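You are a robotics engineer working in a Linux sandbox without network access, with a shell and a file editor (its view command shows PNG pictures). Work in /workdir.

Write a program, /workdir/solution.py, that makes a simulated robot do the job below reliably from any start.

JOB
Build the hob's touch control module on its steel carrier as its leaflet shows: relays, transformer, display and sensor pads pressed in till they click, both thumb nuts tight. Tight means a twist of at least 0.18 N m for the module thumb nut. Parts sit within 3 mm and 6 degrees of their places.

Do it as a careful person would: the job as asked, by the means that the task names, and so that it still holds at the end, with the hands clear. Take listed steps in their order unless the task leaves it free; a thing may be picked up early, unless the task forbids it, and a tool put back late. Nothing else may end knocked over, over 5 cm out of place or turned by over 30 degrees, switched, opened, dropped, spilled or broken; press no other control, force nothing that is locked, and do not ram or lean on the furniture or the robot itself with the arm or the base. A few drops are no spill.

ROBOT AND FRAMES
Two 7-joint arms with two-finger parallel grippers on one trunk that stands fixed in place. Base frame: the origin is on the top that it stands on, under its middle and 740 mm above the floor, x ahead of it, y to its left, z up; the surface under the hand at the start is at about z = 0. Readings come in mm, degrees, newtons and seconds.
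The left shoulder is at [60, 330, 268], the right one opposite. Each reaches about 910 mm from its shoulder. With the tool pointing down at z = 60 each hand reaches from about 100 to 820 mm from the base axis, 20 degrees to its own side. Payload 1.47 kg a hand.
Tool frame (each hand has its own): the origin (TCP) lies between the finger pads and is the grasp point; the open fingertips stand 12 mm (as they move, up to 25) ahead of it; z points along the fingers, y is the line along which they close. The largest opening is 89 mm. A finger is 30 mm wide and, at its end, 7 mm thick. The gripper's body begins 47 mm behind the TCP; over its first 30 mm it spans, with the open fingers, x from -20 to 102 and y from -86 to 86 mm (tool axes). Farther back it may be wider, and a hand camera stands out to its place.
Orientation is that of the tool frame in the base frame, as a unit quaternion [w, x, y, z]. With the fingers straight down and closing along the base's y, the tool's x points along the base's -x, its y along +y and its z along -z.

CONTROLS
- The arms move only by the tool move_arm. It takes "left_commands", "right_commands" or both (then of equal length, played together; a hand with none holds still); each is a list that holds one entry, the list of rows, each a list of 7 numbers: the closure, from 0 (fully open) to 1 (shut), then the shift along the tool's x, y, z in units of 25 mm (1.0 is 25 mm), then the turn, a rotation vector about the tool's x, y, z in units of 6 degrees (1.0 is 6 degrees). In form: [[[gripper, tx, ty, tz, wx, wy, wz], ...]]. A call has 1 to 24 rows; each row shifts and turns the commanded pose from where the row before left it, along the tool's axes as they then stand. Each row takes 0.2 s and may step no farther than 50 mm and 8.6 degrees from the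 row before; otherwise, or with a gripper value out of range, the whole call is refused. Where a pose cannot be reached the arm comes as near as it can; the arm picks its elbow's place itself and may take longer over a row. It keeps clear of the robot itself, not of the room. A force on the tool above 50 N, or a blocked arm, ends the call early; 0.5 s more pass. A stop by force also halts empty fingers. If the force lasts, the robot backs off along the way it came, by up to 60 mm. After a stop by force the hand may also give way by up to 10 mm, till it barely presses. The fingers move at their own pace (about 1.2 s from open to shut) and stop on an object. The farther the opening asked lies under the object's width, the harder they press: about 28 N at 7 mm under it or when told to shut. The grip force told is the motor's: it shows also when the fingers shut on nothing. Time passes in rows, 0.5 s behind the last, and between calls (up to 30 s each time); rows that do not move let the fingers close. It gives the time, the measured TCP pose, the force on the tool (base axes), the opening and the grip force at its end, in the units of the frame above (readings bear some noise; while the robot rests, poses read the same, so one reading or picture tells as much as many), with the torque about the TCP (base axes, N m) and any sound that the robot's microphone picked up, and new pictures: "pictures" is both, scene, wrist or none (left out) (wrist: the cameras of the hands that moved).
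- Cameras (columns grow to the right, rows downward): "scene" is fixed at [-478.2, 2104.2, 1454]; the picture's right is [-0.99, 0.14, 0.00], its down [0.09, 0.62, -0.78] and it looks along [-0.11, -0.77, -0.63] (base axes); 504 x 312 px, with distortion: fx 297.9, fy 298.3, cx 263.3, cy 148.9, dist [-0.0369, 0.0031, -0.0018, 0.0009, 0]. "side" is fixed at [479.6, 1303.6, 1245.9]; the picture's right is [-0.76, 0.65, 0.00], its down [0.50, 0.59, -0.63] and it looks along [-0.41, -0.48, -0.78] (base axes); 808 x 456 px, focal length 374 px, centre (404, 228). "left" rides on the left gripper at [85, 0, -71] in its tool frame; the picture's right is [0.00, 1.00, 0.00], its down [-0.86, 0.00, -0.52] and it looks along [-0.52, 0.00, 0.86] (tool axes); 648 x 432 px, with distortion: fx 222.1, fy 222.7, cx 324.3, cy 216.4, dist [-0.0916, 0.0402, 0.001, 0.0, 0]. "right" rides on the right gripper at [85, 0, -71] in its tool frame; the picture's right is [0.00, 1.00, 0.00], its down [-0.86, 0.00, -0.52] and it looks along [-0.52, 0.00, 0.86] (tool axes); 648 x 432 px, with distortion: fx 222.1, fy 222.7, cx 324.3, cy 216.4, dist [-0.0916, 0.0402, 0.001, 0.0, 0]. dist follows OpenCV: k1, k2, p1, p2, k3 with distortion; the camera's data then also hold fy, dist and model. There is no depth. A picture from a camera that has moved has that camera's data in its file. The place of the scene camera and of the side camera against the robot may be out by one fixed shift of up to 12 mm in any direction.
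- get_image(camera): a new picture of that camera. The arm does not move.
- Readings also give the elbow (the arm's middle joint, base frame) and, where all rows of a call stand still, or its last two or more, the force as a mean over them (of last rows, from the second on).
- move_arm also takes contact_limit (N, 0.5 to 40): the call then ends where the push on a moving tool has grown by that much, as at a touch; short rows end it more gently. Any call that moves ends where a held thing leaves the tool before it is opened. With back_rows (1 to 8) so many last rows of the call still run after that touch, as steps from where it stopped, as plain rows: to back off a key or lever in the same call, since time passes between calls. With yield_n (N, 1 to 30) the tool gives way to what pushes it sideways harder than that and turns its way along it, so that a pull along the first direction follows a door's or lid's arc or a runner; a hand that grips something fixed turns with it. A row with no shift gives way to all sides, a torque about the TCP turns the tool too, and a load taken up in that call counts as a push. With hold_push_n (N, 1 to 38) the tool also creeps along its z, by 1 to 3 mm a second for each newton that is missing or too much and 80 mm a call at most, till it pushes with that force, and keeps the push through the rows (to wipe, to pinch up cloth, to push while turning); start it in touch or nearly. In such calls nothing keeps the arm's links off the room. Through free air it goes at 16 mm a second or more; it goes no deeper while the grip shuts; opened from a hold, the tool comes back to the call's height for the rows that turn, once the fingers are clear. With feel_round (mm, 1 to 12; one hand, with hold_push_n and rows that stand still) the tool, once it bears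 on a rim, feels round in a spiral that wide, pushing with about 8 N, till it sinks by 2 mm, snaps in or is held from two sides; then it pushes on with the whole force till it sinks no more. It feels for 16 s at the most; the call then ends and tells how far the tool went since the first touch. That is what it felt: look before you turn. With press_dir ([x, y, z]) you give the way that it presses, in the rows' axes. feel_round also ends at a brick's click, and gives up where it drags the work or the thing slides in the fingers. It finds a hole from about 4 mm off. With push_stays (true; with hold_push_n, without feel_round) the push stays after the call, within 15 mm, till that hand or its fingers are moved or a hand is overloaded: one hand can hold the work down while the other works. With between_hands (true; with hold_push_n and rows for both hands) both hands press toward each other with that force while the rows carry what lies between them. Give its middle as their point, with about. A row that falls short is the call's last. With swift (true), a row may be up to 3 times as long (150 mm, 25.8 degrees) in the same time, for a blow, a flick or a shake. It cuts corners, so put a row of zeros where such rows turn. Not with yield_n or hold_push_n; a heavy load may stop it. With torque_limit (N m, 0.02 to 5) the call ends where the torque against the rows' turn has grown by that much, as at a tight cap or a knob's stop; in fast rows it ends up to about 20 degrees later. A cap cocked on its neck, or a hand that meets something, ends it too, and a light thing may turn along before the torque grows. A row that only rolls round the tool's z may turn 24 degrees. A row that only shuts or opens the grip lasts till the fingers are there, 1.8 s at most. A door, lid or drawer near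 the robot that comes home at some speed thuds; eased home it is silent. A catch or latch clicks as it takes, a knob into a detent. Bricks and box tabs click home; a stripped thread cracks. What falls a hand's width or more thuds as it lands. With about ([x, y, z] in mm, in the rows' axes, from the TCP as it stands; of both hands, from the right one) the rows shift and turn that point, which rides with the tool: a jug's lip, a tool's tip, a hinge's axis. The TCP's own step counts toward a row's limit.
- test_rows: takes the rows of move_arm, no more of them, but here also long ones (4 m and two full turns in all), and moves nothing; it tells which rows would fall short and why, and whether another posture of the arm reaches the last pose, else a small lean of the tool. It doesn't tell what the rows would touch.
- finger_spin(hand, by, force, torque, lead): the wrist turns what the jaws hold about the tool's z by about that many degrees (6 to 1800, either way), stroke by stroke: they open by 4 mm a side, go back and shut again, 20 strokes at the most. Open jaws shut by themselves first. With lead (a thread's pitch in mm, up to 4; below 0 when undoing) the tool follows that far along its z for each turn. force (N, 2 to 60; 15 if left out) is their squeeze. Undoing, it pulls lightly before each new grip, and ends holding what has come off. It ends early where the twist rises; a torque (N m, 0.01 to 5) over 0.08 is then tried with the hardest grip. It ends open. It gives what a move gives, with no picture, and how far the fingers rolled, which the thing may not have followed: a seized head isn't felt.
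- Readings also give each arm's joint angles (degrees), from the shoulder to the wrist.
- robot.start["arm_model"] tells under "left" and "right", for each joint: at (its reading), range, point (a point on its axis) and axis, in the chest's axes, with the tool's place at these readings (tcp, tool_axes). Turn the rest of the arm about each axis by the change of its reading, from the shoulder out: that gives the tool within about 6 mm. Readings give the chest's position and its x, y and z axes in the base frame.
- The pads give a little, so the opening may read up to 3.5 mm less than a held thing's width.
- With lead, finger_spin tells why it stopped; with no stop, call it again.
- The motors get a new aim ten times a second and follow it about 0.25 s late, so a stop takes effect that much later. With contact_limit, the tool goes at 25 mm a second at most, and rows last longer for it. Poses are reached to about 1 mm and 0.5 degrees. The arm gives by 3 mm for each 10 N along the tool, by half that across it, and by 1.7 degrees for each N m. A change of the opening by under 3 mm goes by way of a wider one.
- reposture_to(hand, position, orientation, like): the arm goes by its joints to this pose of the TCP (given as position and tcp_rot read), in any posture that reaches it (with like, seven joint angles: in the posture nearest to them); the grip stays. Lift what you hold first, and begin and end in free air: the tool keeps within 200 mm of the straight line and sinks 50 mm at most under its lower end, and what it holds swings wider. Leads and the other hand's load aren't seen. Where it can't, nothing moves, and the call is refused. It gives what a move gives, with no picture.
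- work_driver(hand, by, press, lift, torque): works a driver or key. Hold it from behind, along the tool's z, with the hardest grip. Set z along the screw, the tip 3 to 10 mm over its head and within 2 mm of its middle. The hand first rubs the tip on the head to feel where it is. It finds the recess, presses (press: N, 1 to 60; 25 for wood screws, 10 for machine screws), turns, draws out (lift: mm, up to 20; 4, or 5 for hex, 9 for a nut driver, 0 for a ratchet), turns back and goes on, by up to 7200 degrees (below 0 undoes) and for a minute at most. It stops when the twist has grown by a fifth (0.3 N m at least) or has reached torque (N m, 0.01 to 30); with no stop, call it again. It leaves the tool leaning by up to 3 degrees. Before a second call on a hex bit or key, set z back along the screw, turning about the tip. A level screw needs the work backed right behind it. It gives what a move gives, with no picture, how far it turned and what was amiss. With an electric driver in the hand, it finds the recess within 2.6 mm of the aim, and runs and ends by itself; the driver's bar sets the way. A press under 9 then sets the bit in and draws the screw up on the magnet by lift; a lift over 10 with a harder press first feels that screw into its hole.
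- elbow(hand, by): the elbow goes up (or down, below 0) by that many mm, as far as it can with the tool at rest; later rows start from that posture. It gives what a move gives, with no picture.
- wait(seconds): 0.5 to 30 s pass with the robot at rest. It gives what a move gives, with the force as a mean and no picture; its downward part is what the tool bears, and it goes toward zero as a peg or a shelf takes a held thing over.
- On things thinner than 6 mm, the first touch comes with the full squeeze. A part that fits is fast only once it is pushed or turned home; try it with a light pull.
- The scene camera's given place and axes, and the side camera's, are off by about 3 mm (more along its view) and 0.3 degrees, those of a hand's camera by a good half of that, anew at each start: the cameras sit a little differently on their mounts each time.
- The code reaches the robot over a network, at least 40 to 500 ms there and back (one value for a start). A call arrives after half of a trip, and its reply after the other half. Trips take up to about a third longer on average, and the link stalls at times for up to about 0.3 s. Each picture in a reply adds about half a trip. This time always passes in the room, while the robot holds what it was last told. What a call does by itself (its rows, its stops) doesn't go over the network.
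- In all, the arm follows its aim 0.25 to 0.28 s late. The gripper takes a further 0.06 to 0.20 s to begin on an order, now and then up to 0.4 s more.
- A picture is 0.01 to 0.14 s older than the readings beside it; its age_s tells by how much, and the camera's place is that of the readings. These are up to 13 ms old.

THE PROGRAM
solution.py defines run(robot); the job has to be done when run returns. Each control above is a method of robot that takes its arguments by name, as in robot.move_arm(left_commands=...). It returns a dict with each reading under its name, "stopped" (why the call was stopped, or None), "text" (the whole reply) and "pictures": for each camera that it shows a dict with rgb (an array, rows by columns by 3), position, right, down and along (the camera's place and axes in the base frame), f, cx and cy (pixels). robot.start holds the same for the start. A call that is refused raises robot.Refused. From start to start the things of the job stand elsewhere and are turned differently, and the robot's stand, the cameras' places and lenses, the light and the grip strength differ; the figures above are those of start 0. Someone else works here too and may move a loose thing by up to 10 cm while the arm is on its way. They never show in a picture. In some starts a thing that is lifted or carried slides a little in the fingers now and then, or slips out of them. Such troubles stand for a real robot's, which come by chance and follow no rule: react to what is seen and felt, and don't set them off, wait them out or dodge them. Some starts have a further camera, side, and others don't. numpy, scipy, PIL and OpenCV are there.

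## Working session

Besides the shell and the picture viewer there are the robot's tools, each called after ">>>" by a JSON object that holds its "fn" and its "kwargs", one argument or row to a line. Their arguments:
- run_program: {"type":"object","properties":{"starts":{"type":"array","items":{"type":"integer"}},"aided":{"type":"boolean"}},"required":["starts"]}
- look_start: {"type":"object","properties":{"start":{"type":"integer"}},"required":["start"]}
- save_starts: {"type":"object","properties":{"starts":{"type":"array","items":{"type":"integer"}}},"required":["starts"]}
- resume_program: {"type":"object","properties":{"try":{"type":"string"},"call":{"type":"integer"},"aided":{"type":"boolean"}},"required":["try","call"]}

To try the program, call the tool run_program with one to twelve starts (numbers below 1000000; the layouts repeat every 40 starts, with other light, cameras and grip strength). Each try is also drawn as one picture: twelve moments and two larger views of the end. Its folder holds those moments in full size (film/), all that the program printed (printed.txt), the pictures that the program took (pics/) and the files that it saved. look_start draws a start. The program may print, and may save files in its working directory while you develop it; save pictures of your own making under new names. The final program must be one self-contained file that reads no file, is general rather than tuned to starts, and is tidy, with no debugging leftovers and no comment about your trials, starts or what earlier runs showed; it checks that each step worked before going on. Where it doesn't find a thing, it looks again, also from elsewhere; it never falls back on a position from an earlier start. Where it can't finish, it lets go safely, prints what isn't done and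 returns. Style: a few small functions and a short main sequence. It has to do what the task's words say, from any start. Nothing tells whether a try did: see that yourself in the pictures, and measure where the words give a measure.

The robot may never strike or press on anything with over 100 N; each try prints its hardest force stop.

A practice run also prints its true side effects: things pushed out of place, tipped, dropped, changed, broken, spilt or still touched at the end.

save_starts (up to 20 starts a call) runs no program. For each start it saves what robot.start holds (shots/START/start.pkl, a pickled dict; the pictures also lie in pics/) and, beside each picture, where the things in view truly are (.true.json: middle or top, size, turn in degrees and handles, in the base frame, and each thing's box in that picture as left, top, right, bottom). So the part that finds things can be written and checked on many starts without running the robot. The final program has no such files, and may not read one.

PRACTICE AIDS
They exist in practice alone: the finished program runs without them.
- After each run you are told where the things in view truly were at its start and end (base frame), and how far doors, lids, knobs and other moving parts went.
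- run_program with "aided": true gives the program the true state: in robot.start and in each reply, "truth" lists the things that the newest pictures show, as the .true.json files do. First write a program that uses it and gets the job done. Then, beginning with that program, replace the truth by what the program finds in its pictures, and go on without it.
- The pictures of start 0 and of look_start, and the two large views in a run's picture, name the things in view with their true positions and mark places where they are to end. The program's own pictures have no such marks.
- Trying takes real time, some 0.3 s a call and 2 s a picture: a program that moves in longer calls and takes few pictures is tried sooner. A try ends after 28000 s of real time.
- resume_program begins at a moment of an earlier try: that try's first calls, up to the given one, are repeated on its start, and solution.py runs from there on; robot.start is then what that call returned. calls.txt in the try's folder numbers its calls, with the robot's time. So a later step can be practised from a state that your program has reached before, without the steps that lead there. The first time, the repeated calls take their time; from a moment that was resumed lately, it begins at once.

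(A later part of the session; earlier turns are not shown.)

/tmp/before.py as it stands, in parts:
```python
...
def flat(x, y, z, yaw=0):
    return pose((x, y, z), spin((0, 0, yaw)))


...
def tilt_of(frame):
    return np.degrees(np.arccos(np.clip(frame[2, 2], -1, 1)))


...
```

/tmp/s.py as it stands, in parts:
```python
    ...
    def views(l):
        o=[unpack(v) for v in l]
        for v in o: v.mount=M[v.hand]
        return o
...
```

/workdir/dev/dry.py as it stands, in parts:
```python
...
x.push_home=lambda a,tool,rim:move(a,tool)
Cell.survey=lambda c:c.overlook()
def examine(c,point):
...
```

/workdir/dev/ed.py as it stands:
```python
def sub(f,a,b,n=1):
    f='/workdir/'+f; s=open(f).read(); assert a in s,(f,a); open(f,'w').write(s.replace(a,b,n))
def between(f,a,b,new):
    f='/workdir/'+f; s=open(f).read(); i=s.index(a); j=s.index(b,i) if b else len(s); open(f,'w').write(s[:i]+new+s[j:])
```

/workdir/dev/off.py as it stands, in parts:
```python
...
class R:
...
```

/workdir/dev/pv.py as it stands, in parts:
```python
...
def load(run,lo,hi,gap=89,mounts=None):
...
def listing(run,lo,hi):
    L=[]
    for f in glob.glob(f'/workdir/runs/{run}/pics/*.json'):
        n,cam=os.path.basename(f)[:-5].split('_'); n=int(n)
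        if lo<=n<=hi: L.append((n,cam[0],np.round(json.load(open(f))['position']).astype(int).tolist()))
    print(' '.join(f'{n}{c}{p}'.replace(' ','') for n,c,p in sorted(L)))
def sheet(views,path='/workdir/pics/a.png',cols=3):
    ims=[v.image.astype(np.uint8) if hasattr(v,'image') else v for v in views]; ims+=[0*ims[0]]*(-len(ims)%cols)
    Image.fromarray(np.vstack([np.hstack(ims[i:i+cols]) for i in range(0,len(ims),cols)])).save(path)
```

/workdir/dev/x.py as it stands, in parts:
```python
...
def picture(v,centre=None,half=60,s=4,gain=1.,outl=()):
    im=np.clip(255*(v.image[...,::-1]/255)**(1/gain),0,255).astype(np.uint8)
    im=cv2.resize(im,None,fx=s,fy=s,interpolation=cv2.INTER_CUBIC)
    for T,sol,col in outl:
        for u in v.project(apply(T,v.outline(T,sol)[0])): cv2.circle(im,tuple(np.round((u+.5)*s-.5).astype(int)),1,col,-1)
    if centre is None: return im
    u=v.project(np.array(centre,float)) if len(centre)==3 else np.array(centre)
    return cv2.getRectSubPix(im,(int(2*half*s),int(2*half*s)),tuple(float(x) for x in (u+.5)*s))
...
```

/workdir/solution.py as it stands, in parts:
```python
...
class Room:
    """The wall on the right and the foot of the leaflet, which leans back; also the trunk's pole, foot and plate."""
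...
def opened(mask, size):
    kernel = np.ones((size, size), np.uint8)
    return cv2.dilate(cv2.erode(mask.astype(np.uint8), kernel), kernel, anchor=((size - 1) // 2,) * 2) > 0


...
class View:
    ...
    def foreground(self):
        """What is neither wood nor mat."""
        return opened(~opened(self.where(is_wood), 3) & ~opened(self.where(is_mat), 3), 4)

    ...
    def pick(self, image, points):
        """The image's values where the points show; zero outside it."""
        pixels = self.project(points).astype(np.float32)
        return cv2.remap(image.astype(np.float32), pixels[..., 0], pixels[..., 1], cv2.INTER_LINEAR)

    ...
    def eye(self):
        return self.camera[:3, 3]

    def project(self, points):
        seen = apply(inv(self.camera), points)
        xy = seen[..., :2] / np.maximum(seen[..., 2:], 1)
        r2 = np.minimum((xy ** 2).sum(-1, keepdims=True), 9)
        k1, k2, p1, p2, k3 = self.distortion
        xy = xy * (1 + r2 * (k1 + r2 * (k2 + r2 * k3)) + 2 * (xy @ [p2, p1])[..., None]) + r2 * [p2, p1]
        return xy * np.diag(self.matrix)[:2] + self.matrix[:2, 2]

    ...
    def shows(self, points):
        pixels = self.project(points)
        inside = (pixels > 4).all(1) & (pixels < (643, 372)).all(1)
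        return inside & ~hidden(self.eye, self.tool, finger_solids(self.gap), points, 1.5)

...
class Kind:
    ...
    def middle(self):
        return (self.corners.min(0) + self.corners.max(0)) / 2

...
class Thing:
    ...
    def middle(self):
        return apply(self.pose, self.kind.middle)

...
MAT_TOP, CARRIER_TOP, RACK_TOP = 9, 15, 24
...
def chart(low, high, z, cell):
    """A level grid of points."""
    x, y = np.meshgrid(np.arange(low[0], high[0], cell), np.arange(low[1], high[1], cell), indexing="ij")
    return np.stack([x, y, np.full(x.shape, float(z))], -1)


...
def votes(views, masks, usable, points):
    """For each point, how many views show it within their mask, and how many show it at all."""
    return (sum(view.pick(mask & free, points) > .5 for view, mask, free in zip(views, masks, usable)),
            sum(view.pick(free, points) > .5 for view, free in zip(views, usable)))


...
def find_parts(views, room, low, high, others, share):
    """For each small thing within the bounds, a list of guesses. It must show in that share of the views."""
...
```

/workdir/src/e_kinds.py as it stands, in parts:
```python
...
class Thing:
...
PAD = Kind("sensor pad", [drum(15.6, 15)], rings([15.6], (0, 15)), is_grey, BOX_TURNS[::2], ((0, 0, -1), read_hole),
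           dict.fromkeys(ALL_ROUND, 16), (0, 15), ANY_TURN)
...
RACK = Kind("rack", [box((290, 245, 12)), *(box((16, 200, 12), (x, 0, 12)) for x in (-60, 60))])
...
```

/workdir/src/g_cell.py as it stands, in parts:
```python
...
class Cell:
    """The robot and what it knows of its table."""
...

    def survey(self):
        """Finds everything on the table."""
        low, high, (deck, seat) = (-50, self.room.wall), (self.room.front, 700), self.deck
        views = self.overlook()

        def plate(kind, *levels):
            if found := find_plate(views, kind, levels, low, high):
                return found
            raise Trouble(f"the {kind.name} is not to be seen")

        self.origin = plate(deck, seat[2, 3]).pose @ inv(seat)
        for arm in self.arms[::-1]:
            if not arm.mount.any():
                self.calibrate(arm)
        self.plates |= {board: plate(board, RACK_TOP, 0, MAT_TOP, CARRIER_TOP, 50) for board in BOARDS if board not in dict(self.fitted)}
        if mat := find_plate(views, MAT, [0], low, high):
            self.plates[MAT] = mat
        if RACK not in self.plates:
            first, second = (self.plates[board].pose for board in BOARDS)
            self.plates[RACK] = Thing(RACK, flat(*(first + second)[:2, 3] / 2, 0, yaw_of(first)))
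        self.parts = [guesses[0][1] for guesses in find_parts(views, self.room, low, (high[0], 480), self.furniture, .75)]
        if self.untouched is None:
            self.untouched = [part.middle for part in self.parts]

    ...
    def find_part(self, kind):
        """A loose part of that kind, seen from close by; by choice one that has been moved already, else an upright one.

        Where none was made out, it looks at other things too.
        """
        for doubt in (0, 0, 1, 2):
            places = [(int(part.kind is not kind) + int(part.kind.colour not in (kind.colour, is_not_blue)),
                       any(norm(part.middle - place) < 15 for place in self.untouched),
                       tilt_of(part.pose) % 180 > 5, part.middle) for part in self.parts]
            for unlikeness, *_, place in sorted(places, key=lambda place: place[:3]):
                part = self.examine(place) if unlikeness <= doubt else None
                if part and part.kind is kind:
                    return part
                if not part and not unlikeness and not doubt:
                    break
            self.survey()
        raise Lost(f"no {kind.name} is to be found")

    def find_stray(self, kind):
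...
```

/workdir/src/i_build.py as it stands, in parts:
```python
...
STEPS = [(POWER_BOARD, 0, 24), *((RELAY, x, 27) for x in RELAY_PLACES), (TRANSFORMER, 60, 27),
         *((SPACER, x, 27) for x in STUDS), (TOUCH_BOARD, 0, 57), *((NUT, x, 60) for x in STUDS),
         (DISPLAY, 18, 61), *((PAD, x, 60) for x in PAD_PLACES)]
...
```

>>> {"fn": "run_program", "kwargs": {
  "starts": [162,166,170,174,178,182,186,190,194,198]
}}

```text
start 162: the program ran to its end; ended at 2634 s after 1295 calls; force stops 0; side effects: none; picture: runs/056_start162/film.png
truly, at the start (base frame, mm): module carrier middle [293.0, -58.0, 37.0], turned -34.0 degrees; brown power board middle [283.0, 257.0, 28.0], turned -84.0 degrees; green touch board middle [393.0, 268.0, 29.0], turned -84.0 degrees; white spacer middle [445.0, -561.0, 15.0], turned 62.0 degrees; white spacer middle [479.0, -500.0, 15.0], turned -122.0 degrees; blue relay middle [299.0, -346.0, 19.0], turned 141.0 degrees; blue relay middle [366.0, -370.0, 19.0], turned 13.0 degrees; blue relay middle [315.0, -214.0, 8.0], turned 71.0 degrees; small transformer middle [276.0, -559.0, 12.0], turned 33.0 degrees; digit display middle [337.0, -540.0, 7.0], turned -125.0 degrees; sensor pad middle [345.0, -510.0, 11.0], turned 126.0 degrees; sensor pad middle [141.0, -217.0, 8.0], turned -176.0 degrees; sensor pad middle [152.0, -406.0, 8.0], turned 157.0 degrees; module thumb nut middle [457.0, -315.0, 8.0], turned 18.0 degrees; leaflet middle [625.0, -40.0, 133.0], turned -90.0 degrees; kit board with a blue mat middle [334.0, -360.0, 11.0], turned -90.0 degrees
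truly, at the end (base frame, mm): module carrier middle [292.0, -58.0, 37.0], turned -35.0 degrees; brown power board middle [292.0, -57.0, 27.0], turned -35.0 degrees; green touch board middle [292.0, -58.0, 62.0], turned -35.0 degrees; small transformer middle [341.0, -91.0, 39.0], turned 145.0 degrees; digit display middle [306.0, -68.0, 67.0], turned -35.0 degrees; sensor pad middle [234.0, -18.0, 68.0], turned -174.0 degrees; sensor pad middle [263.0, -38.0, 68.0], turned 125.0 degrees; sensor pad middle [349.0, -98.0, 68.0], turned -34.0 degrees; module thumb nut middle [207.0, 1.0, 67.0], turned -129.0 degrees; module thumb nut middle [378.0, -117.0, 67.0], turned -22.0 degrees; kit board with a blue mat middle [334.0, -360.0, 11.0], turned -90.0 degrees; leaflet middle [625.0, -40.0, 133.0], turned -90.0 degrees
Trying again: the relay is no longer where it was.

start 166: the program ran to its end; ended at 1861 s after 995 calls; force stops 0; side effects: none; picture: runs/056_start166/film.png
truly, at the start (base frame, mm): module carrier middle [279.0, 135.0, 37.0], turned -90.0 degrees; brown power board middle [291.0, 508.0, 28.0], turned -110.0 degrees; green touch board middle [395.0, 470.0, 29.0], turned -110.0 degrees; white spacer middle [155.0, -57.0, 15.0], turned 138.0 degrees; white spacer middle [224.0, -350.0, 15.0], turned 90.0 degrees; blue relay middle [365.0, 98.0, 10.0], turned -18.0 degrees; blue relay middle [432.0, 119.0, 10.0], turned 125.0 degrees; small transformer middle [347.0, -182.0, 21.0], turned -60.0 degrees; digit display middle [166.0, 202.0, 7.0], turned 147.0 degrees; sensor pad middle [484.0, 175.0, 8.0], turned 80.0 degrees; sensor pad middle [384.0, 176.0, 8.0], turned 136.0 degrees; sensor pad middle [179.0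, 57.0, 8.0], turned 59.0 degrees; module thumb nut middle [450.0, -310.0, 7.0], turned 149.0 degrees; module thumb nut middle [444.0, 20.0, 7.0], turned 137.0 degrees; kit board with a blue mat middle [334.0, -160.0, 11.0], turned -90.0 degrees; leaflet middle [625.0, 160.0, 133.0], turned -90.0 degrees
truly, at the end (base frame, mm): module carrier middle [279.0, 135.0, 37.0], turned -90.0 degrees; brown power board middle [280.0, 136.0, 27.0], turned -90.0 degrees; green touch board middle [280.0, 135.0, 62.0], turned -90.0 degrees; digit display middle [280.0, 117.0, 67.0], turned 89.0 degrees; sensor pad middle [280.0, 65.0, 68.0], turned -21.0 degrees; sensor pad middle [280.0, 170.0, 68.0], turned 139.0 degrees; sensor pad middle [280.0, 205.0, 68.0], turned -105.0 degrees; module thumb nut middle [279.0, 31.0, 67.0], turned -144.0 degrees; module thumb nut middle [279.0, 239.0, 67.0], turned 117.0 degrees; ribbed kit board middle [348.0, 488.0, 12.0], turned -110.0 degrees; leaflet middle [625.0, 160.0, 133.0], turned -90.0 degrees; kit board with a blue mat middle [334.0, -160.0, 11.0], turned -90.0 degrees

start 170: the program ran to its end; ended at 1886 s after 1003 calls; force stops 0; side effects: none; picture: runs/056_start170/film.png
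truly, at the start (base frame, mm): module carrier middle [214.0, 151.0, 37.0], turned -142.0 degrees; brown power board middle [287.0, 438.0, 28.0], turned -83.0 degrees; green touch board middle [396.0, 450.0, 29.0], turned -83.0 degrees; white spacer middle [240.0, -157.0, 24.0], turned -18.0 degrees; white spacer middle [190.0, -4.0, 15.0], turned 38.0 degrees; blue relay middle [181.0, -346.0, 10.0], turned -10.0 degrees; blue relay middle [476.0, -244.0, 10.0], turned -152.0 degrees; blue relay middle [423.0, -248.0, 19.0], turned 115.0 degrees; blue relay middle [230.0, -359.0, 10.0], turned 120.0 degrees; small transformer middle [470.0, 166.0, 12.0], turned -124.0 degrees; digit display middle [223.0, -47.0, 16.0], turned -10.0 degrees; sensor pad middle [422.0, 90.0, 8.0], turned 35.0 degrees; sensor pad middle [431.0, -185.0, 17.0], turned -8.0 degrees; sensor pad middle [381.0, -250.0, 17.0], turned -148.0 degrees; module thumb nut middle [488.0, -52.0, 7.0], turned -103.0 degrees; leaflet middle [625.0, -267.0, 133.0], turned -90.0 degrees
truly, at the end (base frame, mm): module carrier middle [214.0, 151.0, 37.0], turned -142.0 degrees; brown power board middle [214.0, 150.0, 27.0], turned -142.0 degrees; green touch board middle [214.0, 149.0, 62.0], turned -142.0 degrees; white spacer middle [133.0, 86.0, 42.0], turned -149.0 degrees; blue relay middle [226.0, 159.0, 37.0], turned -142.0 degrees; blue relay middle [273.0, 196.0, 37.0], turned -142.0 degrees; blue relay middle [249.0, 177.0, 37.0], turned -142.0 degrees; blue relay middle [202.0, 140.0, 37.0], turned -142.0 degrees; small transformer middle [167.0, 112.0, 39.0], turned -142.0 degrees; digit display middle [200.0, 138.0, 67.0], turned -141.0 degrees; sensor pad middle [241.0, 171.0, 68.0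], turned 157.0 degrees; sensor pad middle [159.0, 106.0, 68.0], turned 55.0 degrees; sensor pad middle [269.0, 193.0, 68.0], turned -61.0 degrees; module thumb nut middle [296.0, 215.0, 67.0], turned -98.0 degrees; module thumb nut middle [132.0, 86.0, 67.0], turned 152.0 degrees; ribbed kit board middle [347.0, 445.0, 12.0], turned -83.0 degrees

start 174: the program ran to its end; ended at 2203 s after 1104 calls; force stops 0; side effects: none; picture: runs/056_start174/film.png
truly, at the start (base frame, mm): module carrier middle [245.0, 156.0, 37.0], turned 169.0 degrees; brown power board middle [302.0, 390.0, 28.0], turned -87.0 degrees; green touch board middle [412.0, 396.0, 29.0], turned -87.0 degrees; white spacer middle [306.0, 37.0, 15.0], turned -167.0 degrees; blue relay middle [436.0, 71.0, 10.0], turned 161.0 degrees; blue relay middle [292.0, -98.0, 19.0], turned -155.0 degrees; blue relay middle [293.0, -13.0, 8.0], turned -156.0 degrees; blue relay middle [459.0, -326.0, 10.0], turned 32.0 degrees; small transformer middle [109.0, -11.0, 12.0], turned -20.0 degrees; sensor pad middle [439.0, 158.0, 8.0], turned -123.0 degrees; sensor pad middle [274.0, 48.0, 8.0], turned 89.0 degrees; sensor pad middle [345.0, -321.0, 8.0], turned 160.0 degrees; module thumb nut middle [259.0, -256.0, 16.0], turned 93.0 degrees; leaflet middle [625.0, -267.0, 133.0], turned -90.0 degrees; leaflet middle [625.0, 160.0, 133.0], turned -90.0 degrees; kit board with a blue mat middle [334.0, -160.0, 11.0], turned -90.0 degrees
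truly, at the end (base frame, mm): module carrier middle [245.0, 156.0, 37.0], turned 169.0 degrees; brown power board middle [244.0, 155.0, 27.0], turned 169.0 degrees; green touch board middle [245.0, 155.0, 62.0], turned 169.0 degrees; blue relay middle [259.0, 152.0, 37.0], turned 168.0 degrees; blue relay middle [229.0, 158.0, 37.0], turned 169.0 degrees; blue relay middle [318.0, 141.0, 37.0], turned 169.0 degrees; blue relay middle [288.0, 147.0, 37.0], turned 169.0 degrees; small transformer middle [185.0, 166.0, 39.0], turned -11.0 degrees; digit display middle [227.0, 158.0, 67.0], turned -10.0 degrees; sensor pad middle [176.0, 168.0, 68.0], turned -138.0 degrees; sensor pad middle [314.0, 142.0, 68.0], turned 114.0 degrees; sensor pad middle [279.0, 148.0, 68.0], turned -130.0 degrees; module thumb nut middle [143.0, 175.0, 67.0], turned 32.0 degrees; module thumb nut middle [347.0, 136.0, 67.0], turned 11.0 degrees; ribbed kit board middle [362.0, 393.0, 12.0], turned -87.0 degrees; leaflet middle [625.0, 160.0, 133.0], turned -90.0 degrees

start 178: the program ran to its end; ended at 2017 s after 1097 calls; force stops 0; side effects: none; picture: runs/056_start178/film.png
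truly, at the start (base frame, mm): module carrier middle [276.0, 152.0, 37.0], turned -91.0 degrees; brown power board middle [289.0, 458.0, 28.0], turned -83.0 degrees; green touch board middle [398.0, 471.0, 29.0], turned -83.0 degrees; white spacer middle [352.0, 159.0, 15.0], turned 101.0 degrees; white spacer middle [407.0, -166.0, 24.0], turned -161.0 degrees; blue relay middle [220.0, -332.0, 10.0], turned -167.0 degrees; blue relay middle [369.0, -333.0, 10.0], turned 106.0 degrees; blue relay middle [347.0, -91.0, 19.0], turned 154.0 degrees; sensor pad middle [438.0, -268.0, 17.0], turned -163.0 degrees; module thumb nut middle [459.0, -144.0, 9.0], turned -89.0 degrees; module thumb nut middle [457.0, -207.0, 10.0], turned 22.0 degrees; kit board with a blue mat middle [334.0, -160.0, 11.0], turned -90.0 degrees; leaflet middle [625.0, 160.0, 133.0], turned -90.0 degrees; ribbed kit board middle [348.0, 465.0, 12.0], turned -83.0 degrees; leaflet middle [625.0, -267.0, 133.0], turned -90.0 degrees; leaflet middle [619.0, 602.0, 133.0], turned -92.0 degrees
truly, at the end (base frame, mm): module carrier middle [276.0, 152.0, 37.0], turned -91.0 degrees; brown power board middle [275.0, 153.0, 27.0], turned -91.0 degrees; green touch board middle [275.0, 152.0, 62.0], turned -92.0 degrees; digit display middle [275.0, 134.0, 67.0], turned -93.0 degrees; sensor pad middle [277.0, 222.0, 68.0], turned 39.0 degrees; sensor pad middle [276.0, 187.0, 68.0], turned 82.0 degrees; sensor pad middle [273.0, 82.0, 67.0], turned 135.0 degrees; module thumb nut middle [273.0, 48.0, 67.0], turned 144.0 degrees; module thumb nut middle [278.0, 256.0, 67.0], turned 107.0 degrees; ribbed kit board middle [348.0, 465.0, 12.0], turned -83.0 degrees; leaflet middle [625.0,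 160.0, 133.0], turned -90.0 degrees; kit board with a blue mat middle [334.0, -160.0, 11.0], turned -90.0 degrees
Trying again: the relay is no longer where it was.

start 182: the program ran to its end; ended at 2170 s after 1184 calls; force stops 0; side effects: none; picture: runs/056_start182/film.png
truly, at the start (base frame, mm): module carrier middle [244.0, 80.0, 37.0], turned 13.0 degrees; brown power board middle [277.0, 420.0, 28.0], turned -99.0 degrees; green touch board middle [386.0, 403.0, 29.0], turned -99.0 degrees; white spacer middle [494.0, -109.0, 15.0], turned -36.0 degrees; white spacer middle [91.0, -188.0, 15.0], turned -38.0 degrees; blue relay middle [376.0, -357.0, 10.0], turned -164.0 degrees; blue relay middle [265.0, -380.0, 10.0], turned -10.0 degrees; blue relay middle [423.0, -262.0, 19.0], turned 90.0 degrees; blue relay middle [447.0, 134.0, 10.0], turned 4.0 degrees; small transformer middle [167.0, -38.0, 12.0], turned 105.0 degrees; digit display middle [444.0, -56.0, 16.0], turned -164.0 degrees; sensor pad middle [252.0, -243.0, 17.0], turned -97.0 degrees; sensor pad middle [192.0, -206.0, 8.0], turned -177.0 degrees; sensor pad middle [260.0, -40.0, 16.0], turned -155.0 degrees; module thumb nut middle [100.0, -125.0, 7.0], turned -83.0 degrees; module thumb nut middle [291.0, -251.0, 16.0], turned 102.0 degrees
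truly, at the end (base frame, mm): module carrier middle [244.0, 80.0, 37.0], turned 13.0 degrees; brown power board middle [243.0, 81.0, 27.0], turned 13.0 degrees; green touch board middle [244.0, 80.0, 62.0], turned 13.0 degrees; white spacer middle [142.0, 57.0, 42.0], turned 167.0 degrees; white spacer middle [345.0, 104.0, 42.0], turned 26.0 degrees; blue relay middle [199.0, 71.0, 37.0], turned 12.0 degrees; blue relay middle [170.0, 64.0, 37.0], turned 13.0 degrees; blue relay middle [228.0, 78.0, 37.0], turned 13.0 degrees; blue relay middle [258.0, 84.0, 37.0], turned 12.0 degrees; small transformer middle [301.0, 94.0, 39.0], turned -167.0 degrees; digit display middle [261.0, 84.0, 68.0], turned 13.0 degrees; sensor pad middle [175.0, 65.0, 68.0], turned -129.0 degrees; sensor pad middle [209.0, 73.0, 68.0], turned -156.0 degrees; sensor pad middle [312.0, 96.0, 68.0], turned 178.0 degrees; module thumb nut middle [143.0, 57.0, 67.0], turned 25.0 degrees; module thumb nut middle [345.0, 103.0, 67.0], turned 176.0 degrees
Trying again: a part has slipped out of the hand.

start 186: the program ran to its end; ended at 2519 s after 1295 calls; force stops 0; side effects: none; picture: runs/056_start186/film.png
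truly, at the start (base frame, mm): module carrier middle [279.0, 85.0, 37.0], turned -90.0 degrees; brown power board middle [287.0, 425.0, 28.0], turned -93.0 degrees; green touch board middle [397.0, 420.0, 29.0], turned -93.0 degrees; white spacer middle [164.0, 74.0, 15.0], turned 136.0 degrees; white spacer middle [476.0, -181.0, 15.0], turned 155.0 degrees; blue relay middle [375.0, 165.0, 10.0], turned -69.0 degrees; blue relay middle [446.0, -268.0, 19.0], turned -27.0 degrees; blue relay middle [380.0, -240.0, 19.0], turned -28.0 degrees; blue relay middle [152.0, -199.0, 10.0], turned 140.0 degrees; small transformer middle [130.0, -133.0, 12.0], turned 85.0 degrees; digit display middle [31.0, -248.0, 7.0], turned -100.0 degrees; sensor pad middle [275.0, -62.0, 8.0], turned 115.0 degrees; sensor pad middle [332.0, -200.0, 17.0], turned 39.0 degrees; module thumb nut middle [278.0, -364.0, 7.0], turned -86.0 degrees; module thumb nut middle [123.0, 7.0, 7.0], turned 95.0 degrees; kit board with a blue mat middle [334.0, -210.0, 11.0], turned -90.0 degrees
truly, at the end (base frame, mm): module carrier middle [279.0, 85.0, 37.0], turned -90.0 degrees; brown power board middle [279.0, 85.0, 27.0], turned -90.0 degrees; green touch board middle [279.0, 85.0, 62.0], turned -90.0 degrees; white spacer middle [279.0, -20.0, 42.0], turned 171.0 degrees; white spacer middle [279.0, 189.0, 42.0], turned -130.0 degrees; blue relay middle [280.0, 160.0, 37.0], turned -91.0 degrees; blue relay middle [280.0, 100.0, 37.0], turned -90.0 degrees; blue relay middle [280.0, 130.0, 37.0], turned -90.0 degrees; small transformer middle [279.0, 25.0, 39.0], turned 90.0 degrees; digit display middle [279.0, 67.0, 67.0], turned 90.0 degrees; sensor pad middle [279.0, 120.0,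 68.0], turned -102.0 degrees; sensor pad middle [280.0, 155.0, 68.0], turned 165.0 degrees; sensor pad middle [279.0, 15.0, 68.0], turned 123.0 degrees; module thumb nut middle [279.0, 189.0, 67.0], turned 58.0 degrees; module thumb nut middle [278.0, -19.0, 67.0], turned 90.0 degrees; kit board with a blue mat middle [334.0, -210.0, 11.0], turned -90.0 degrees
Trying again: the fingers met something at the sensor pad.

start 190: the program ran to its end; ended at 2524 s after 1395 calls; force stops 0; side effects: none; picture: runs/056_start190/film.png
truly, at the start (base frame, mm): module carrier middle [269.0, 148.0, 37.0], turned -91.0 degrees; brown power board middle [318.0, 453.0, 28.0], turned -94.0 degrees; green touch board middle [428.0, 445.0, 29.0], turned -94.0 degrees; white spacer middle [359.0, 54.0, 15.0], turned 103.0 degrees; white spacer middle [341.0, -9.0, 15.0], turned -101.0 degrees; blue relay middle [384.0, 133.0, 10.0], turned -62.0 degrees; blue relay middle [472.0, -136.0, 8.0], turned 24.0 degrees; blue relay middle [133.0, 64.0, 10.0], turned -94.0 degrees; blue relay middle [381.0, -128.0, 19.0], turned -146.0 degrees; small transformer middle [195.0, -55.0, 12.0], turned 11.0 degrees; digit display middle [402.0, -198.0, 16.0], turned -90.0 degrees; sensor pad middle [270.0, -71.0, 17.0], turned -110.0 degrees; module thumb nut middle [156.0, -167.0, 7.0], turned -52.0 degrees; module thumb nut middle [322.0, -348.0, 7.0], turned -177.0 degrees; kit board with a blue mat middle [334.0, -160.0, 11.0], turned -90.0 degrees; leaflet middle [625.0, -267.0, 133.0], turned -90.0 degrees
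truly, at the end (base frame, mm): module carrier middle [269.0, 148.0, 37.0], turned -91.0 degrees; brown power board middle [269.0, 149.0, 27.0], turned -91.0 degrees; green touch board middle [269.0, 148.0, 62.0], turned -91.0 degrees; white spacer middle [270.0, 253.0, 42.0], turned 35.0 degrees; white spacer middle [267.0, 45.0, 42.0], turned 158.0 degrees; blue relay middle [268.0, 134.0, 37.0], turned -93.0 degrees; blue relay middle [269.0, 164.0, 37.0], turned -91.0 degrees; blue relay middle [270.0, 224.0, 37.0], turned -92.0 degrees; blue relay middle [269.0, 194.0, 37.0], turned -91.0 degrees; small transformer middle [268.0, 89.0, 39.0], turned 89.0 degrees; digit display middle [268.0, 130.0, 67.0], turned 89.0 degrees; sensor pad middle [270.0, 218.0, 67.0], turned -51.0 degrees; sensor pad middle [270.0, 183.0, 68.0], turned 109.0 degrees; sensor pad middle [270.0, -71.0, 17.0], turned -111.0 degrees; module thumb nut middle [267.0, 44.0, 67.0], turned 51.0 degrees; module thumb nut middle [270.0, 252.0, 67.0], turned -129.0 degrees
Trying again: a part has slipped out of the hand.
Trying again: a part has slipped out of the hand.
Giving up: no sensor pad is to be found. Not fitted: sensor pad

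start 194: the program ran to its end; ended at 2853 s after 1438 calls; force stops 0; side effects: none; picture: runs/056_start194/film.png
truly, at the start (base frame, mm): module carrier middle [248.0, 110.0, 37.0], turned 149.0 degrees; brown power board middle [276.0, 401.0, 28.0], turned -96.0 degrees; green touch board middle [386.0, 390.0, 29.0], turned -96.0 degrees; white spacer middle [190.0, -177.0, 7.0], turned 101.0 degrees; white spacer middle [275.0, -322.0, 15.0], turned -16.0 degrees; blue relay middle [405.0, -247.0, 19.0], turned -142.0 degrees; blue relay middle [462.0, 34.0, 10.0], turned -50.0 degrees; blue relay middle [393.0, -310.0, 8.0], turned -151.0 degrees; blue relay middle [477.0, -264.0, 11.0], turned 82.0 degrees; small transformer middle [327.0, -195.0, 21.0], turned 23.0 degrees; digit display middle [459.0, -157.0, 13.0], turned 40.0 degrees; sensor pad middle [147.0, -216.0, 8.0], turned -158.0 degrees; sensor pad middle [405.0, -167.0, 17.0], turned -110.0 degrees; sensor pad middle [245.0, -25.0, 8.0], turned 176.0 degrees; module thumb nut middle [144.0, -47.0, 7.0], turned -19.0 degrees; module thumb nut middle [426.0, 88.0, 7.0], turned -50.0 degrees
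truly, at the end (base frame, mm): module carrier middle [248.0, 109.0, 37.0], turned 149.0 degrees; brown power board middle [249.0, 109.0, 27.0], turned 149.0 degrees; green touch board middle [249.0, 109.0, 62.0], turned 149.0 degrees; digit display middle [233.0, 118.0, 67.0], turned -31.0 degrees; sensor pad middle [189.0, 145.0, 67.0], turned 122.0 degrees; sensor pad middle [309.0, 73.0, 68.0], turned -105.0 degrees; sensor pad middle [279.0, 91.0, 68.0], turned -9.0 degrees; module thumb nut middle [337.0, 56.0, 67.0], turned 32.0 degrees; module thumb nut middle [159.0, 163.0, 67.0], turned 24.0 degrees; ribbed kit board middle [336.0, 395.0, 12.0], turned -96.0 degrees; kit board with a blue mat middle [334.0, -160.0, 11.0], turned -90.0 degrees; leaflet middle [625.0, 160.0, 133.0], turned -90.0 degrees
Trying again: a part has slipped out of the hand.
Trying again: a part has slipped out of the hand.
Trying again: a part has slipped out of the hand.
Trying again: a part has slipped out of the hand.

start 198: the program ran to its end; ended at 2241 s after 1199 calls; force stops 0; side effects: none; picture: runs/056_start198/film.png
truly, at the start (base frame, mm): module carrier middle [402.0, 105.0, 37.0], turned 92.0 degrees; brown power board middle [279.0, 412.0, 28.0], turned -88.0 degrees; green touch board middle [389.0, 417.0, 29.0], turned -88.0 degrees; white spacer middle [457.0, -204.0, 15.0], turned -66.0 degrees; white spacer middle [284.0, 56.0, 15.0], turned 59.0 degrees; blue relay middle [257.0, 150.0, 10.0], turned -14.0 degrees; blue relay middle [296.0, 107.0, 10.0], turned -10.0 degrees; blue relay middle [471.0, -309.0, 8.0], turned 148.0 degrees; blue relay middle [311.0, -47.0, 10.0], turned 37.0 degrees; small transformer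 middle [85.0, 43.0, 12.0], turned 85.0 degrees; digit display middle [227.0, -198.0, 16.0], turned -117.0 degrees; sensor pad middle [491.0, 27.0, 8.0], turned 119.0 degrees; sensor pad middle [209.0, -303.0, 8.0], turned 0.0 degrees; sensor pad middle [181.0, 97.0, 8.0], turned -53.0 degrees; module thumb nut middle [238.0, -97.0, 16.0], turned -53.0 degrees; module thumb nut middle [338.0, -395.0, 7.0], turned 9.0 degrees
truly, at the end (base frame, mm): module carrier middle [402.0, 105.0, 37.0], turned 92.0 degrees; brown power board middle [401.0, 104.0, 27.0], turned 92.0 degrees; green touch board middle [401.0, 104.0, 62.0], turned 92.0 degrees; digit display middle [401.0, 122.0, 67.0], turned -88.0 degrees; sensor pad middle [399.0, 174.0, 68.0], turned 21.0 degrees; sensor pad middle [404.0, 34.0, 68.0], turned -161.0 degrees; sensor pad middle [403.0, 69.0, 68.0], turned -105.0 degrees; module thumb nut middle [398.0, 209.0, 67.0], turned -75.0 degrees; module thumb nut middle [406.0, 1.0, 67.0], turned 121.0 degrees; leaflet middle [625.0, 110.0, 133.0], turned -90.0 degrees; ribbed kit board middle [339.0, 415.0, 12.0], turned -88.0 degrees; leaflet middle [622.0, 541.0, 133.0], turned -91.0 degrees
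Trying again: the relay did not stay where it was laid.
```

```bash
cd /workdir/dev; export OMP_NUM_THREADS=1 OPENBLAS_NUM_THREADS=1; cmp ../solution.py ../runs/056_start190/solution.py && echo same
cat > /tmp/e.py <<'EOF'
from pv import *
C={162:(292,-58),166:(279,135),170:(214,151),174:(245,156),178:(276,152),182:(244,80),186:(279,85),190:(269,148),194:(248,109),198:(402,105)}
ims=[]
for s,c in C.items():
    run=f'056_start{s}'; n=len(open(f'/workdir/runs/{run}/calls.txt').readlines())
    for v in list(load(run,n-25,9999).values())[-2:]:
        im=np.ascontiguousarray(picture(v,(*c,45),150,1.25,1.3)[...,::-1]); cv2.putText(im,str(s),(5,25),0,.8,(255,255,0),2); ims.append(im)
sheet(ims,cols=5)
V=load('056_start190',1130,1400); p=np.array([270,-71,17.]); ims=[]
for k,v in V.items():
    if v.shows(p[None])[0] and norm(v.eye-p)<370:
        u=v.project(p); a=picture(v,p,30,3)[...,::-1]
        m=cv2.resize(cv2.getRectSubPix(v.foreground.astype(np.uint8)*255,(60,60),tuple(map(float,u))),None,fx=3,fy=3)
        im=np.ascontiguousarray(np.hstack([a,np.dstack([m]*3)])); cv2.putText(im,f'{k}{v.cam[0]} {norm(v.eye-p):.0f}',(3,15),0,.5,(255,255,0),1); ims.append(im)
        print(k,v.cam,round(norm(v.eye-p)),v.pick(v.tones,p[None,None])[0,0],end='; ')
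sheet(ims[-30:],'/workdir/pics/b.png',5)
EOF
PYTHONPATH=.:$PYTHONPATH timeout 60 python /tmp/e.py
```

```text
same
1133 right 133 [ 0.48 -0.05 -0.51]; 1141 left 220 [ 0.46 -0.02 -0.5 ]; 1147 left 271 [ 0.48 -0.04 -0.52]; 1152 left 199 [ 0.47 -0.03 -0.68]; 1215 right 282 [ 0.51 -0.05 -0.91]; 1220 right 264 [ 0.46 -0.03 -0.68]; 1253 right 143 [ 0.5  -0.05 -0.41]; 1257 right 224 [ 0.54 -0.03 -0.99]; 1260 right 177 [ 0.49 -0.05 -0.2 ]; 1265 right 147 [ 0.49 -0.05 -0.22]; 1270 right 119 [ 0.5  -0.04 -0.3 ]; 1312 left 346 [ 0.47 -0.04 -0.42]; 1320 right 332 [ 0.49 -0.04 -0.24]; 1323 right 335 [ 0.49 -0.04 -0.31]; 
```

View /workdir/pics/a.png

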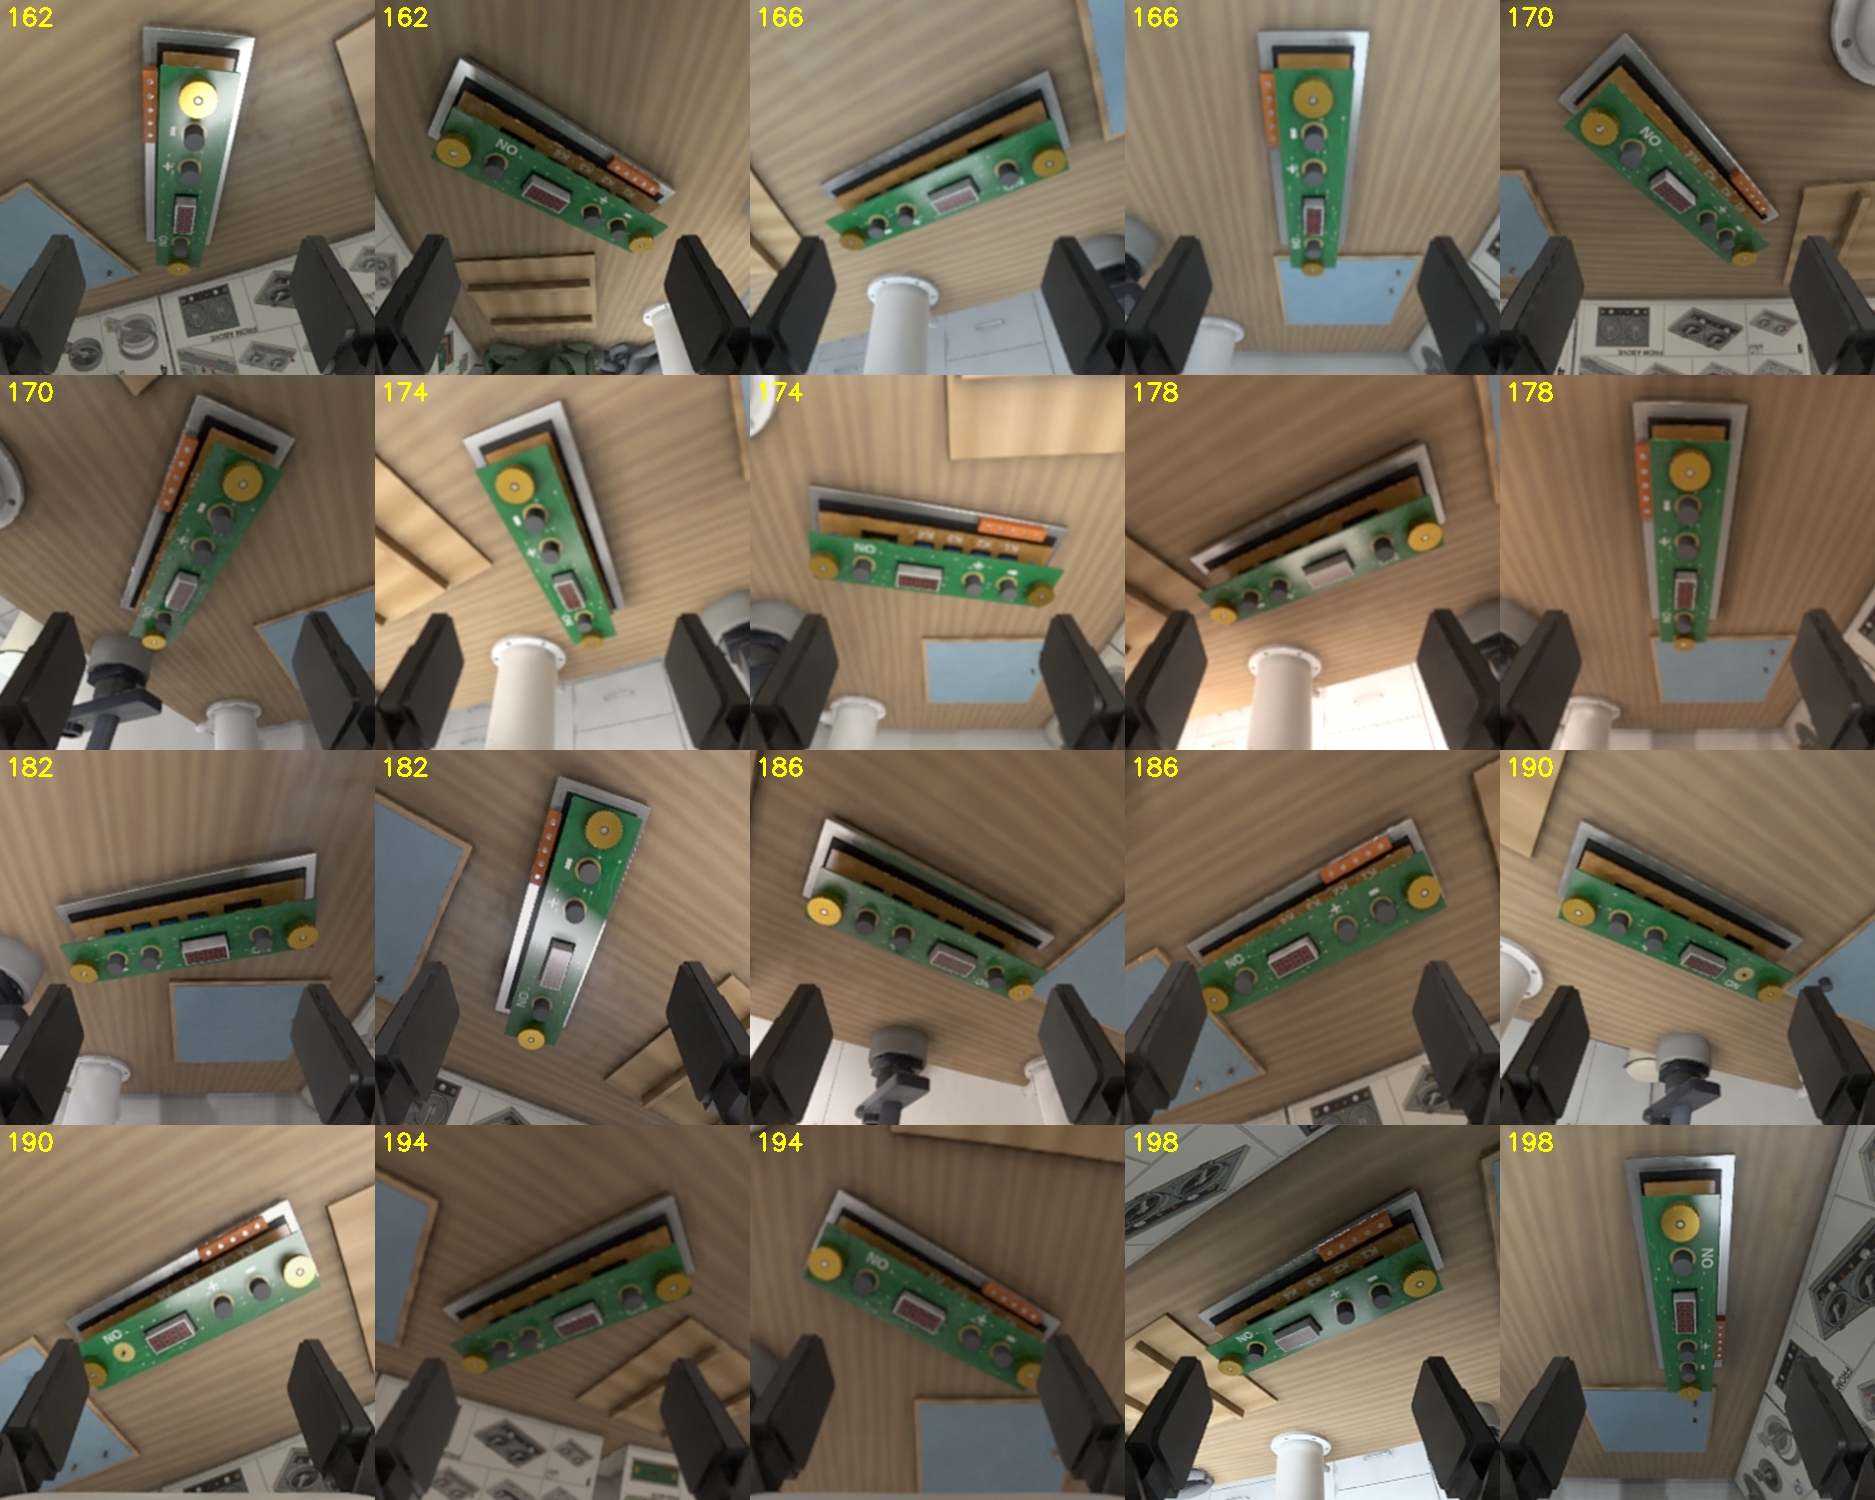

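View /workdir/pics/b.png

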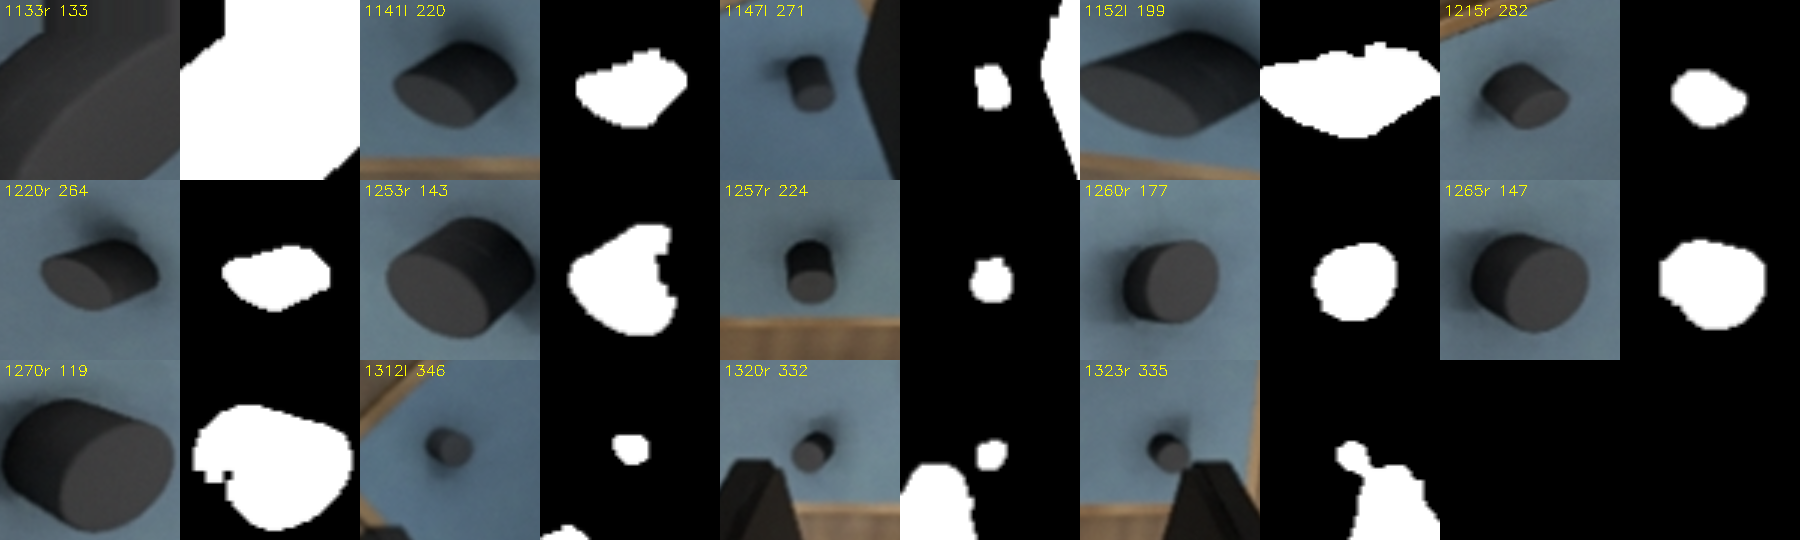

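```bash
cd /workdir/dev; export OMP_NUM_THREADS=1 OPENBLAS_NUM_THREADS=1
cat > /tmp/e2.py <<'EOF'
from pv import *
listing('056_start190',1285,1500)
V=load('056_start190',1290,1500); vs=[v for v in V.values() if v.eye[2]>298]; p=np.array([270,-71,12.]); room=Room(-486,531)
for i in range(0,len(vs),10):
    W=vs[i:i+10]; pts=chart(p-30,p+30,MAT_TOP+2.5,1.5)
    t,s=votes(W,[v.foreground for v in W],[v.clear for v in W],pts)
    print(len(W),'votes',t.max(),'of',s.ravel()[t.argmax()],'cells',opened((t>=2)&(t>=.75*s),3).sum(),
          [[(g[0][1].kind.name,g[0][1].middle.round().tolist()) for g in find_parts(W,room,p-70,p+70,[],sh)] for sh in (.75,.5)])
EOF
PYTHONPATH=.:$PYTHONPATH timeout 60 python /tmp/e2.py; cd ..; cmp solution.py backup/solution_clean_d.py && echo final-is-tested; grep -nE "open\(|pickle|truth|imwrite|LOG" solution.py
```

```text
1297l[351,470,310] 1300l[175,431,310] 1303l[190,285,310] 1306l[391,301,309] 1309l[430,100,310] 1312l[198,100,310] 1320r[159,-180,310] 1323r[390,-180,310] 1326r[352,-348,310] 1329r[191,-349,310] 1335l[352,471,318] 1338l[174,431,319] 1341l[190,286,318] 1344l[391,302,319] 1347l[430,101,318] 1350l[104,61,319] 1357r[160,-182,319] 1360r[391,-181,318] 1363r[351,-350,319] 1366r[190,-349,319] 1376r[-158,-406,117] 1380r[-179,-243,204] 1383r[-202,-329,205] 1391l[353,469,302] 1394l[176,432,302] 1397l[192,284,301] 1400l[352,283,302] 1403l[390,114,302] 1406l[197,99,301] 1413r[160,-178,302] 1416r[391,-178,302] 1419r[353,-348,302] 1422r[192,-347,302] 1427l[351,470,310] 1430l[174,431,310] 1433l[190,285,310] 1436l[390,300,310] 1439l[430,100,310] 1443l[199,100,310] 1450r[160,-180,310] 1453r[391,-180,310] 1456r[352,-349,310] 1459r[191,-348,310] 1464r[269,-35,255] 1467r[427,240,255] 1470r[169,206,284]
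10 votes 6 of 6 cells 22 [[], [('sensor pad', [268.0, -67.0, 18.0])]]
10 votes 3 of 3 cells 0 [[], [('spacer', [274.0, -73.0, 26.0])]]
10 votes 6 of 6 cells 16 [[('something', [270.0, -68.0, 13.0])], [('sensor pad', [267.0, -69.0, 16.0])]]
10 votes 6 of 6 cells 22 [[], [('sensor pad', [268.0, -67.0, 18.0])]]
final-is-tested
1520:def stand_in_the_open(cell, part):
1546:        if not (moved := stand_in_the_open(cell, part)):
1688:        if not ((stray := cell.find_stray(kind)) and stand_in_the_open(cell, stray)):
```

```bash
cd /workdir/dev; export OMP_NUM_THREADS=1 OPENBLAS_NUM_THREADS=1; python - <<'EOF'
from ed import sub
sub('src/g_cell.py','''    def survey(self):
        """Finds everything on the table."""''','''    def survey(self, share=.75):
        """Finds everything on the table. A small thing must show in that share of the views."""''')
sub('src/g_cell.py','self.furniture, .75)]','self.furniture, share)]')
sub('src/g_cell.py','''                    break
            self.survey()
''','''                    break
            self.survey(.5 if doubt else .75)
''')
sub('src/g_cell.py','it looks at other things too.','it looks at other things too, and at last at faint ones.')
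EOF
sed -i 's/Cell.survey=lambda c:/Cell.survey=lambda c,*a:/' dry.py
cat > /tmp/e3.py <<'EOF'
from pv import *
import x
run='056_start190'; V=load(run,1250,1500); far=[v for k,v in V.items() if k>1290 and v.eye[2]>298]; sets=[far[i:i+10] for i in range(0,40,10)]
p=np.array([270,-71,12.])
for first in range(3):
    r=R(); r.start=pickle.load(open('/workdir/shots/30/start.pkl','rb')); c=Cell(r)
    c.origin=flat(269,148,0,-91); c.fitted+=[(k,flat(X,0,z)) for k,X,z in STEPS[:-1]]; c.plates[RACK]=Thing(RACK,flat(378,449,0,-94)); c.untouched=[]
    for a in c.arms: a.mount[0]=1e-6
    order=cycle(sets[first:3]+sets[:first]); c.overlook=lambda: next(order); looks=[]
    def look_round(point,*a,views=(),**k):
        looks.append(point[:2].round().tolist()); return [V[i] for i in (1253,1257,1260,1265)] if norm(point-p)<25 else []
    c.look_round=look_round
    try: part=c.find_part(PAD); print(first,part.kind.name,part.middle,round(tilt_of(part.pose)),looks,[(q.kind.name,q.middle.round().tolist()) for q in c.parts])
    except Lost as e: print(first,e,looks)
EOF
timeout 90 python dry.py 13 > /tmp/odry 2>&1 & PYTHONPATH=.:$PYTHONPATH timeout 90 python /tmp/e3.py; wait; cat /tmp/odry
```

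```text
0 no sensor pad is to be found [[-26.0, -328.0], [267.0, -69.0], [418.0, -127.0]]
1 no sensor pad is to be found [[270.0, -69.0], [268.0, -67.0], [416.0, -71.0], [417.0, -127.0]]
2 no sensor pad is to be found [[-26.0, -328.0], [416.0, -128.0], [274.0, -73.0]]
13 35s 203 {'carry': 17, 'legs': 79, 'takeTrue': 17, 'down': 2} ('[[9.0, 976.0, 578.0], [279.0, 15.0, 123.0]]', 1)
```

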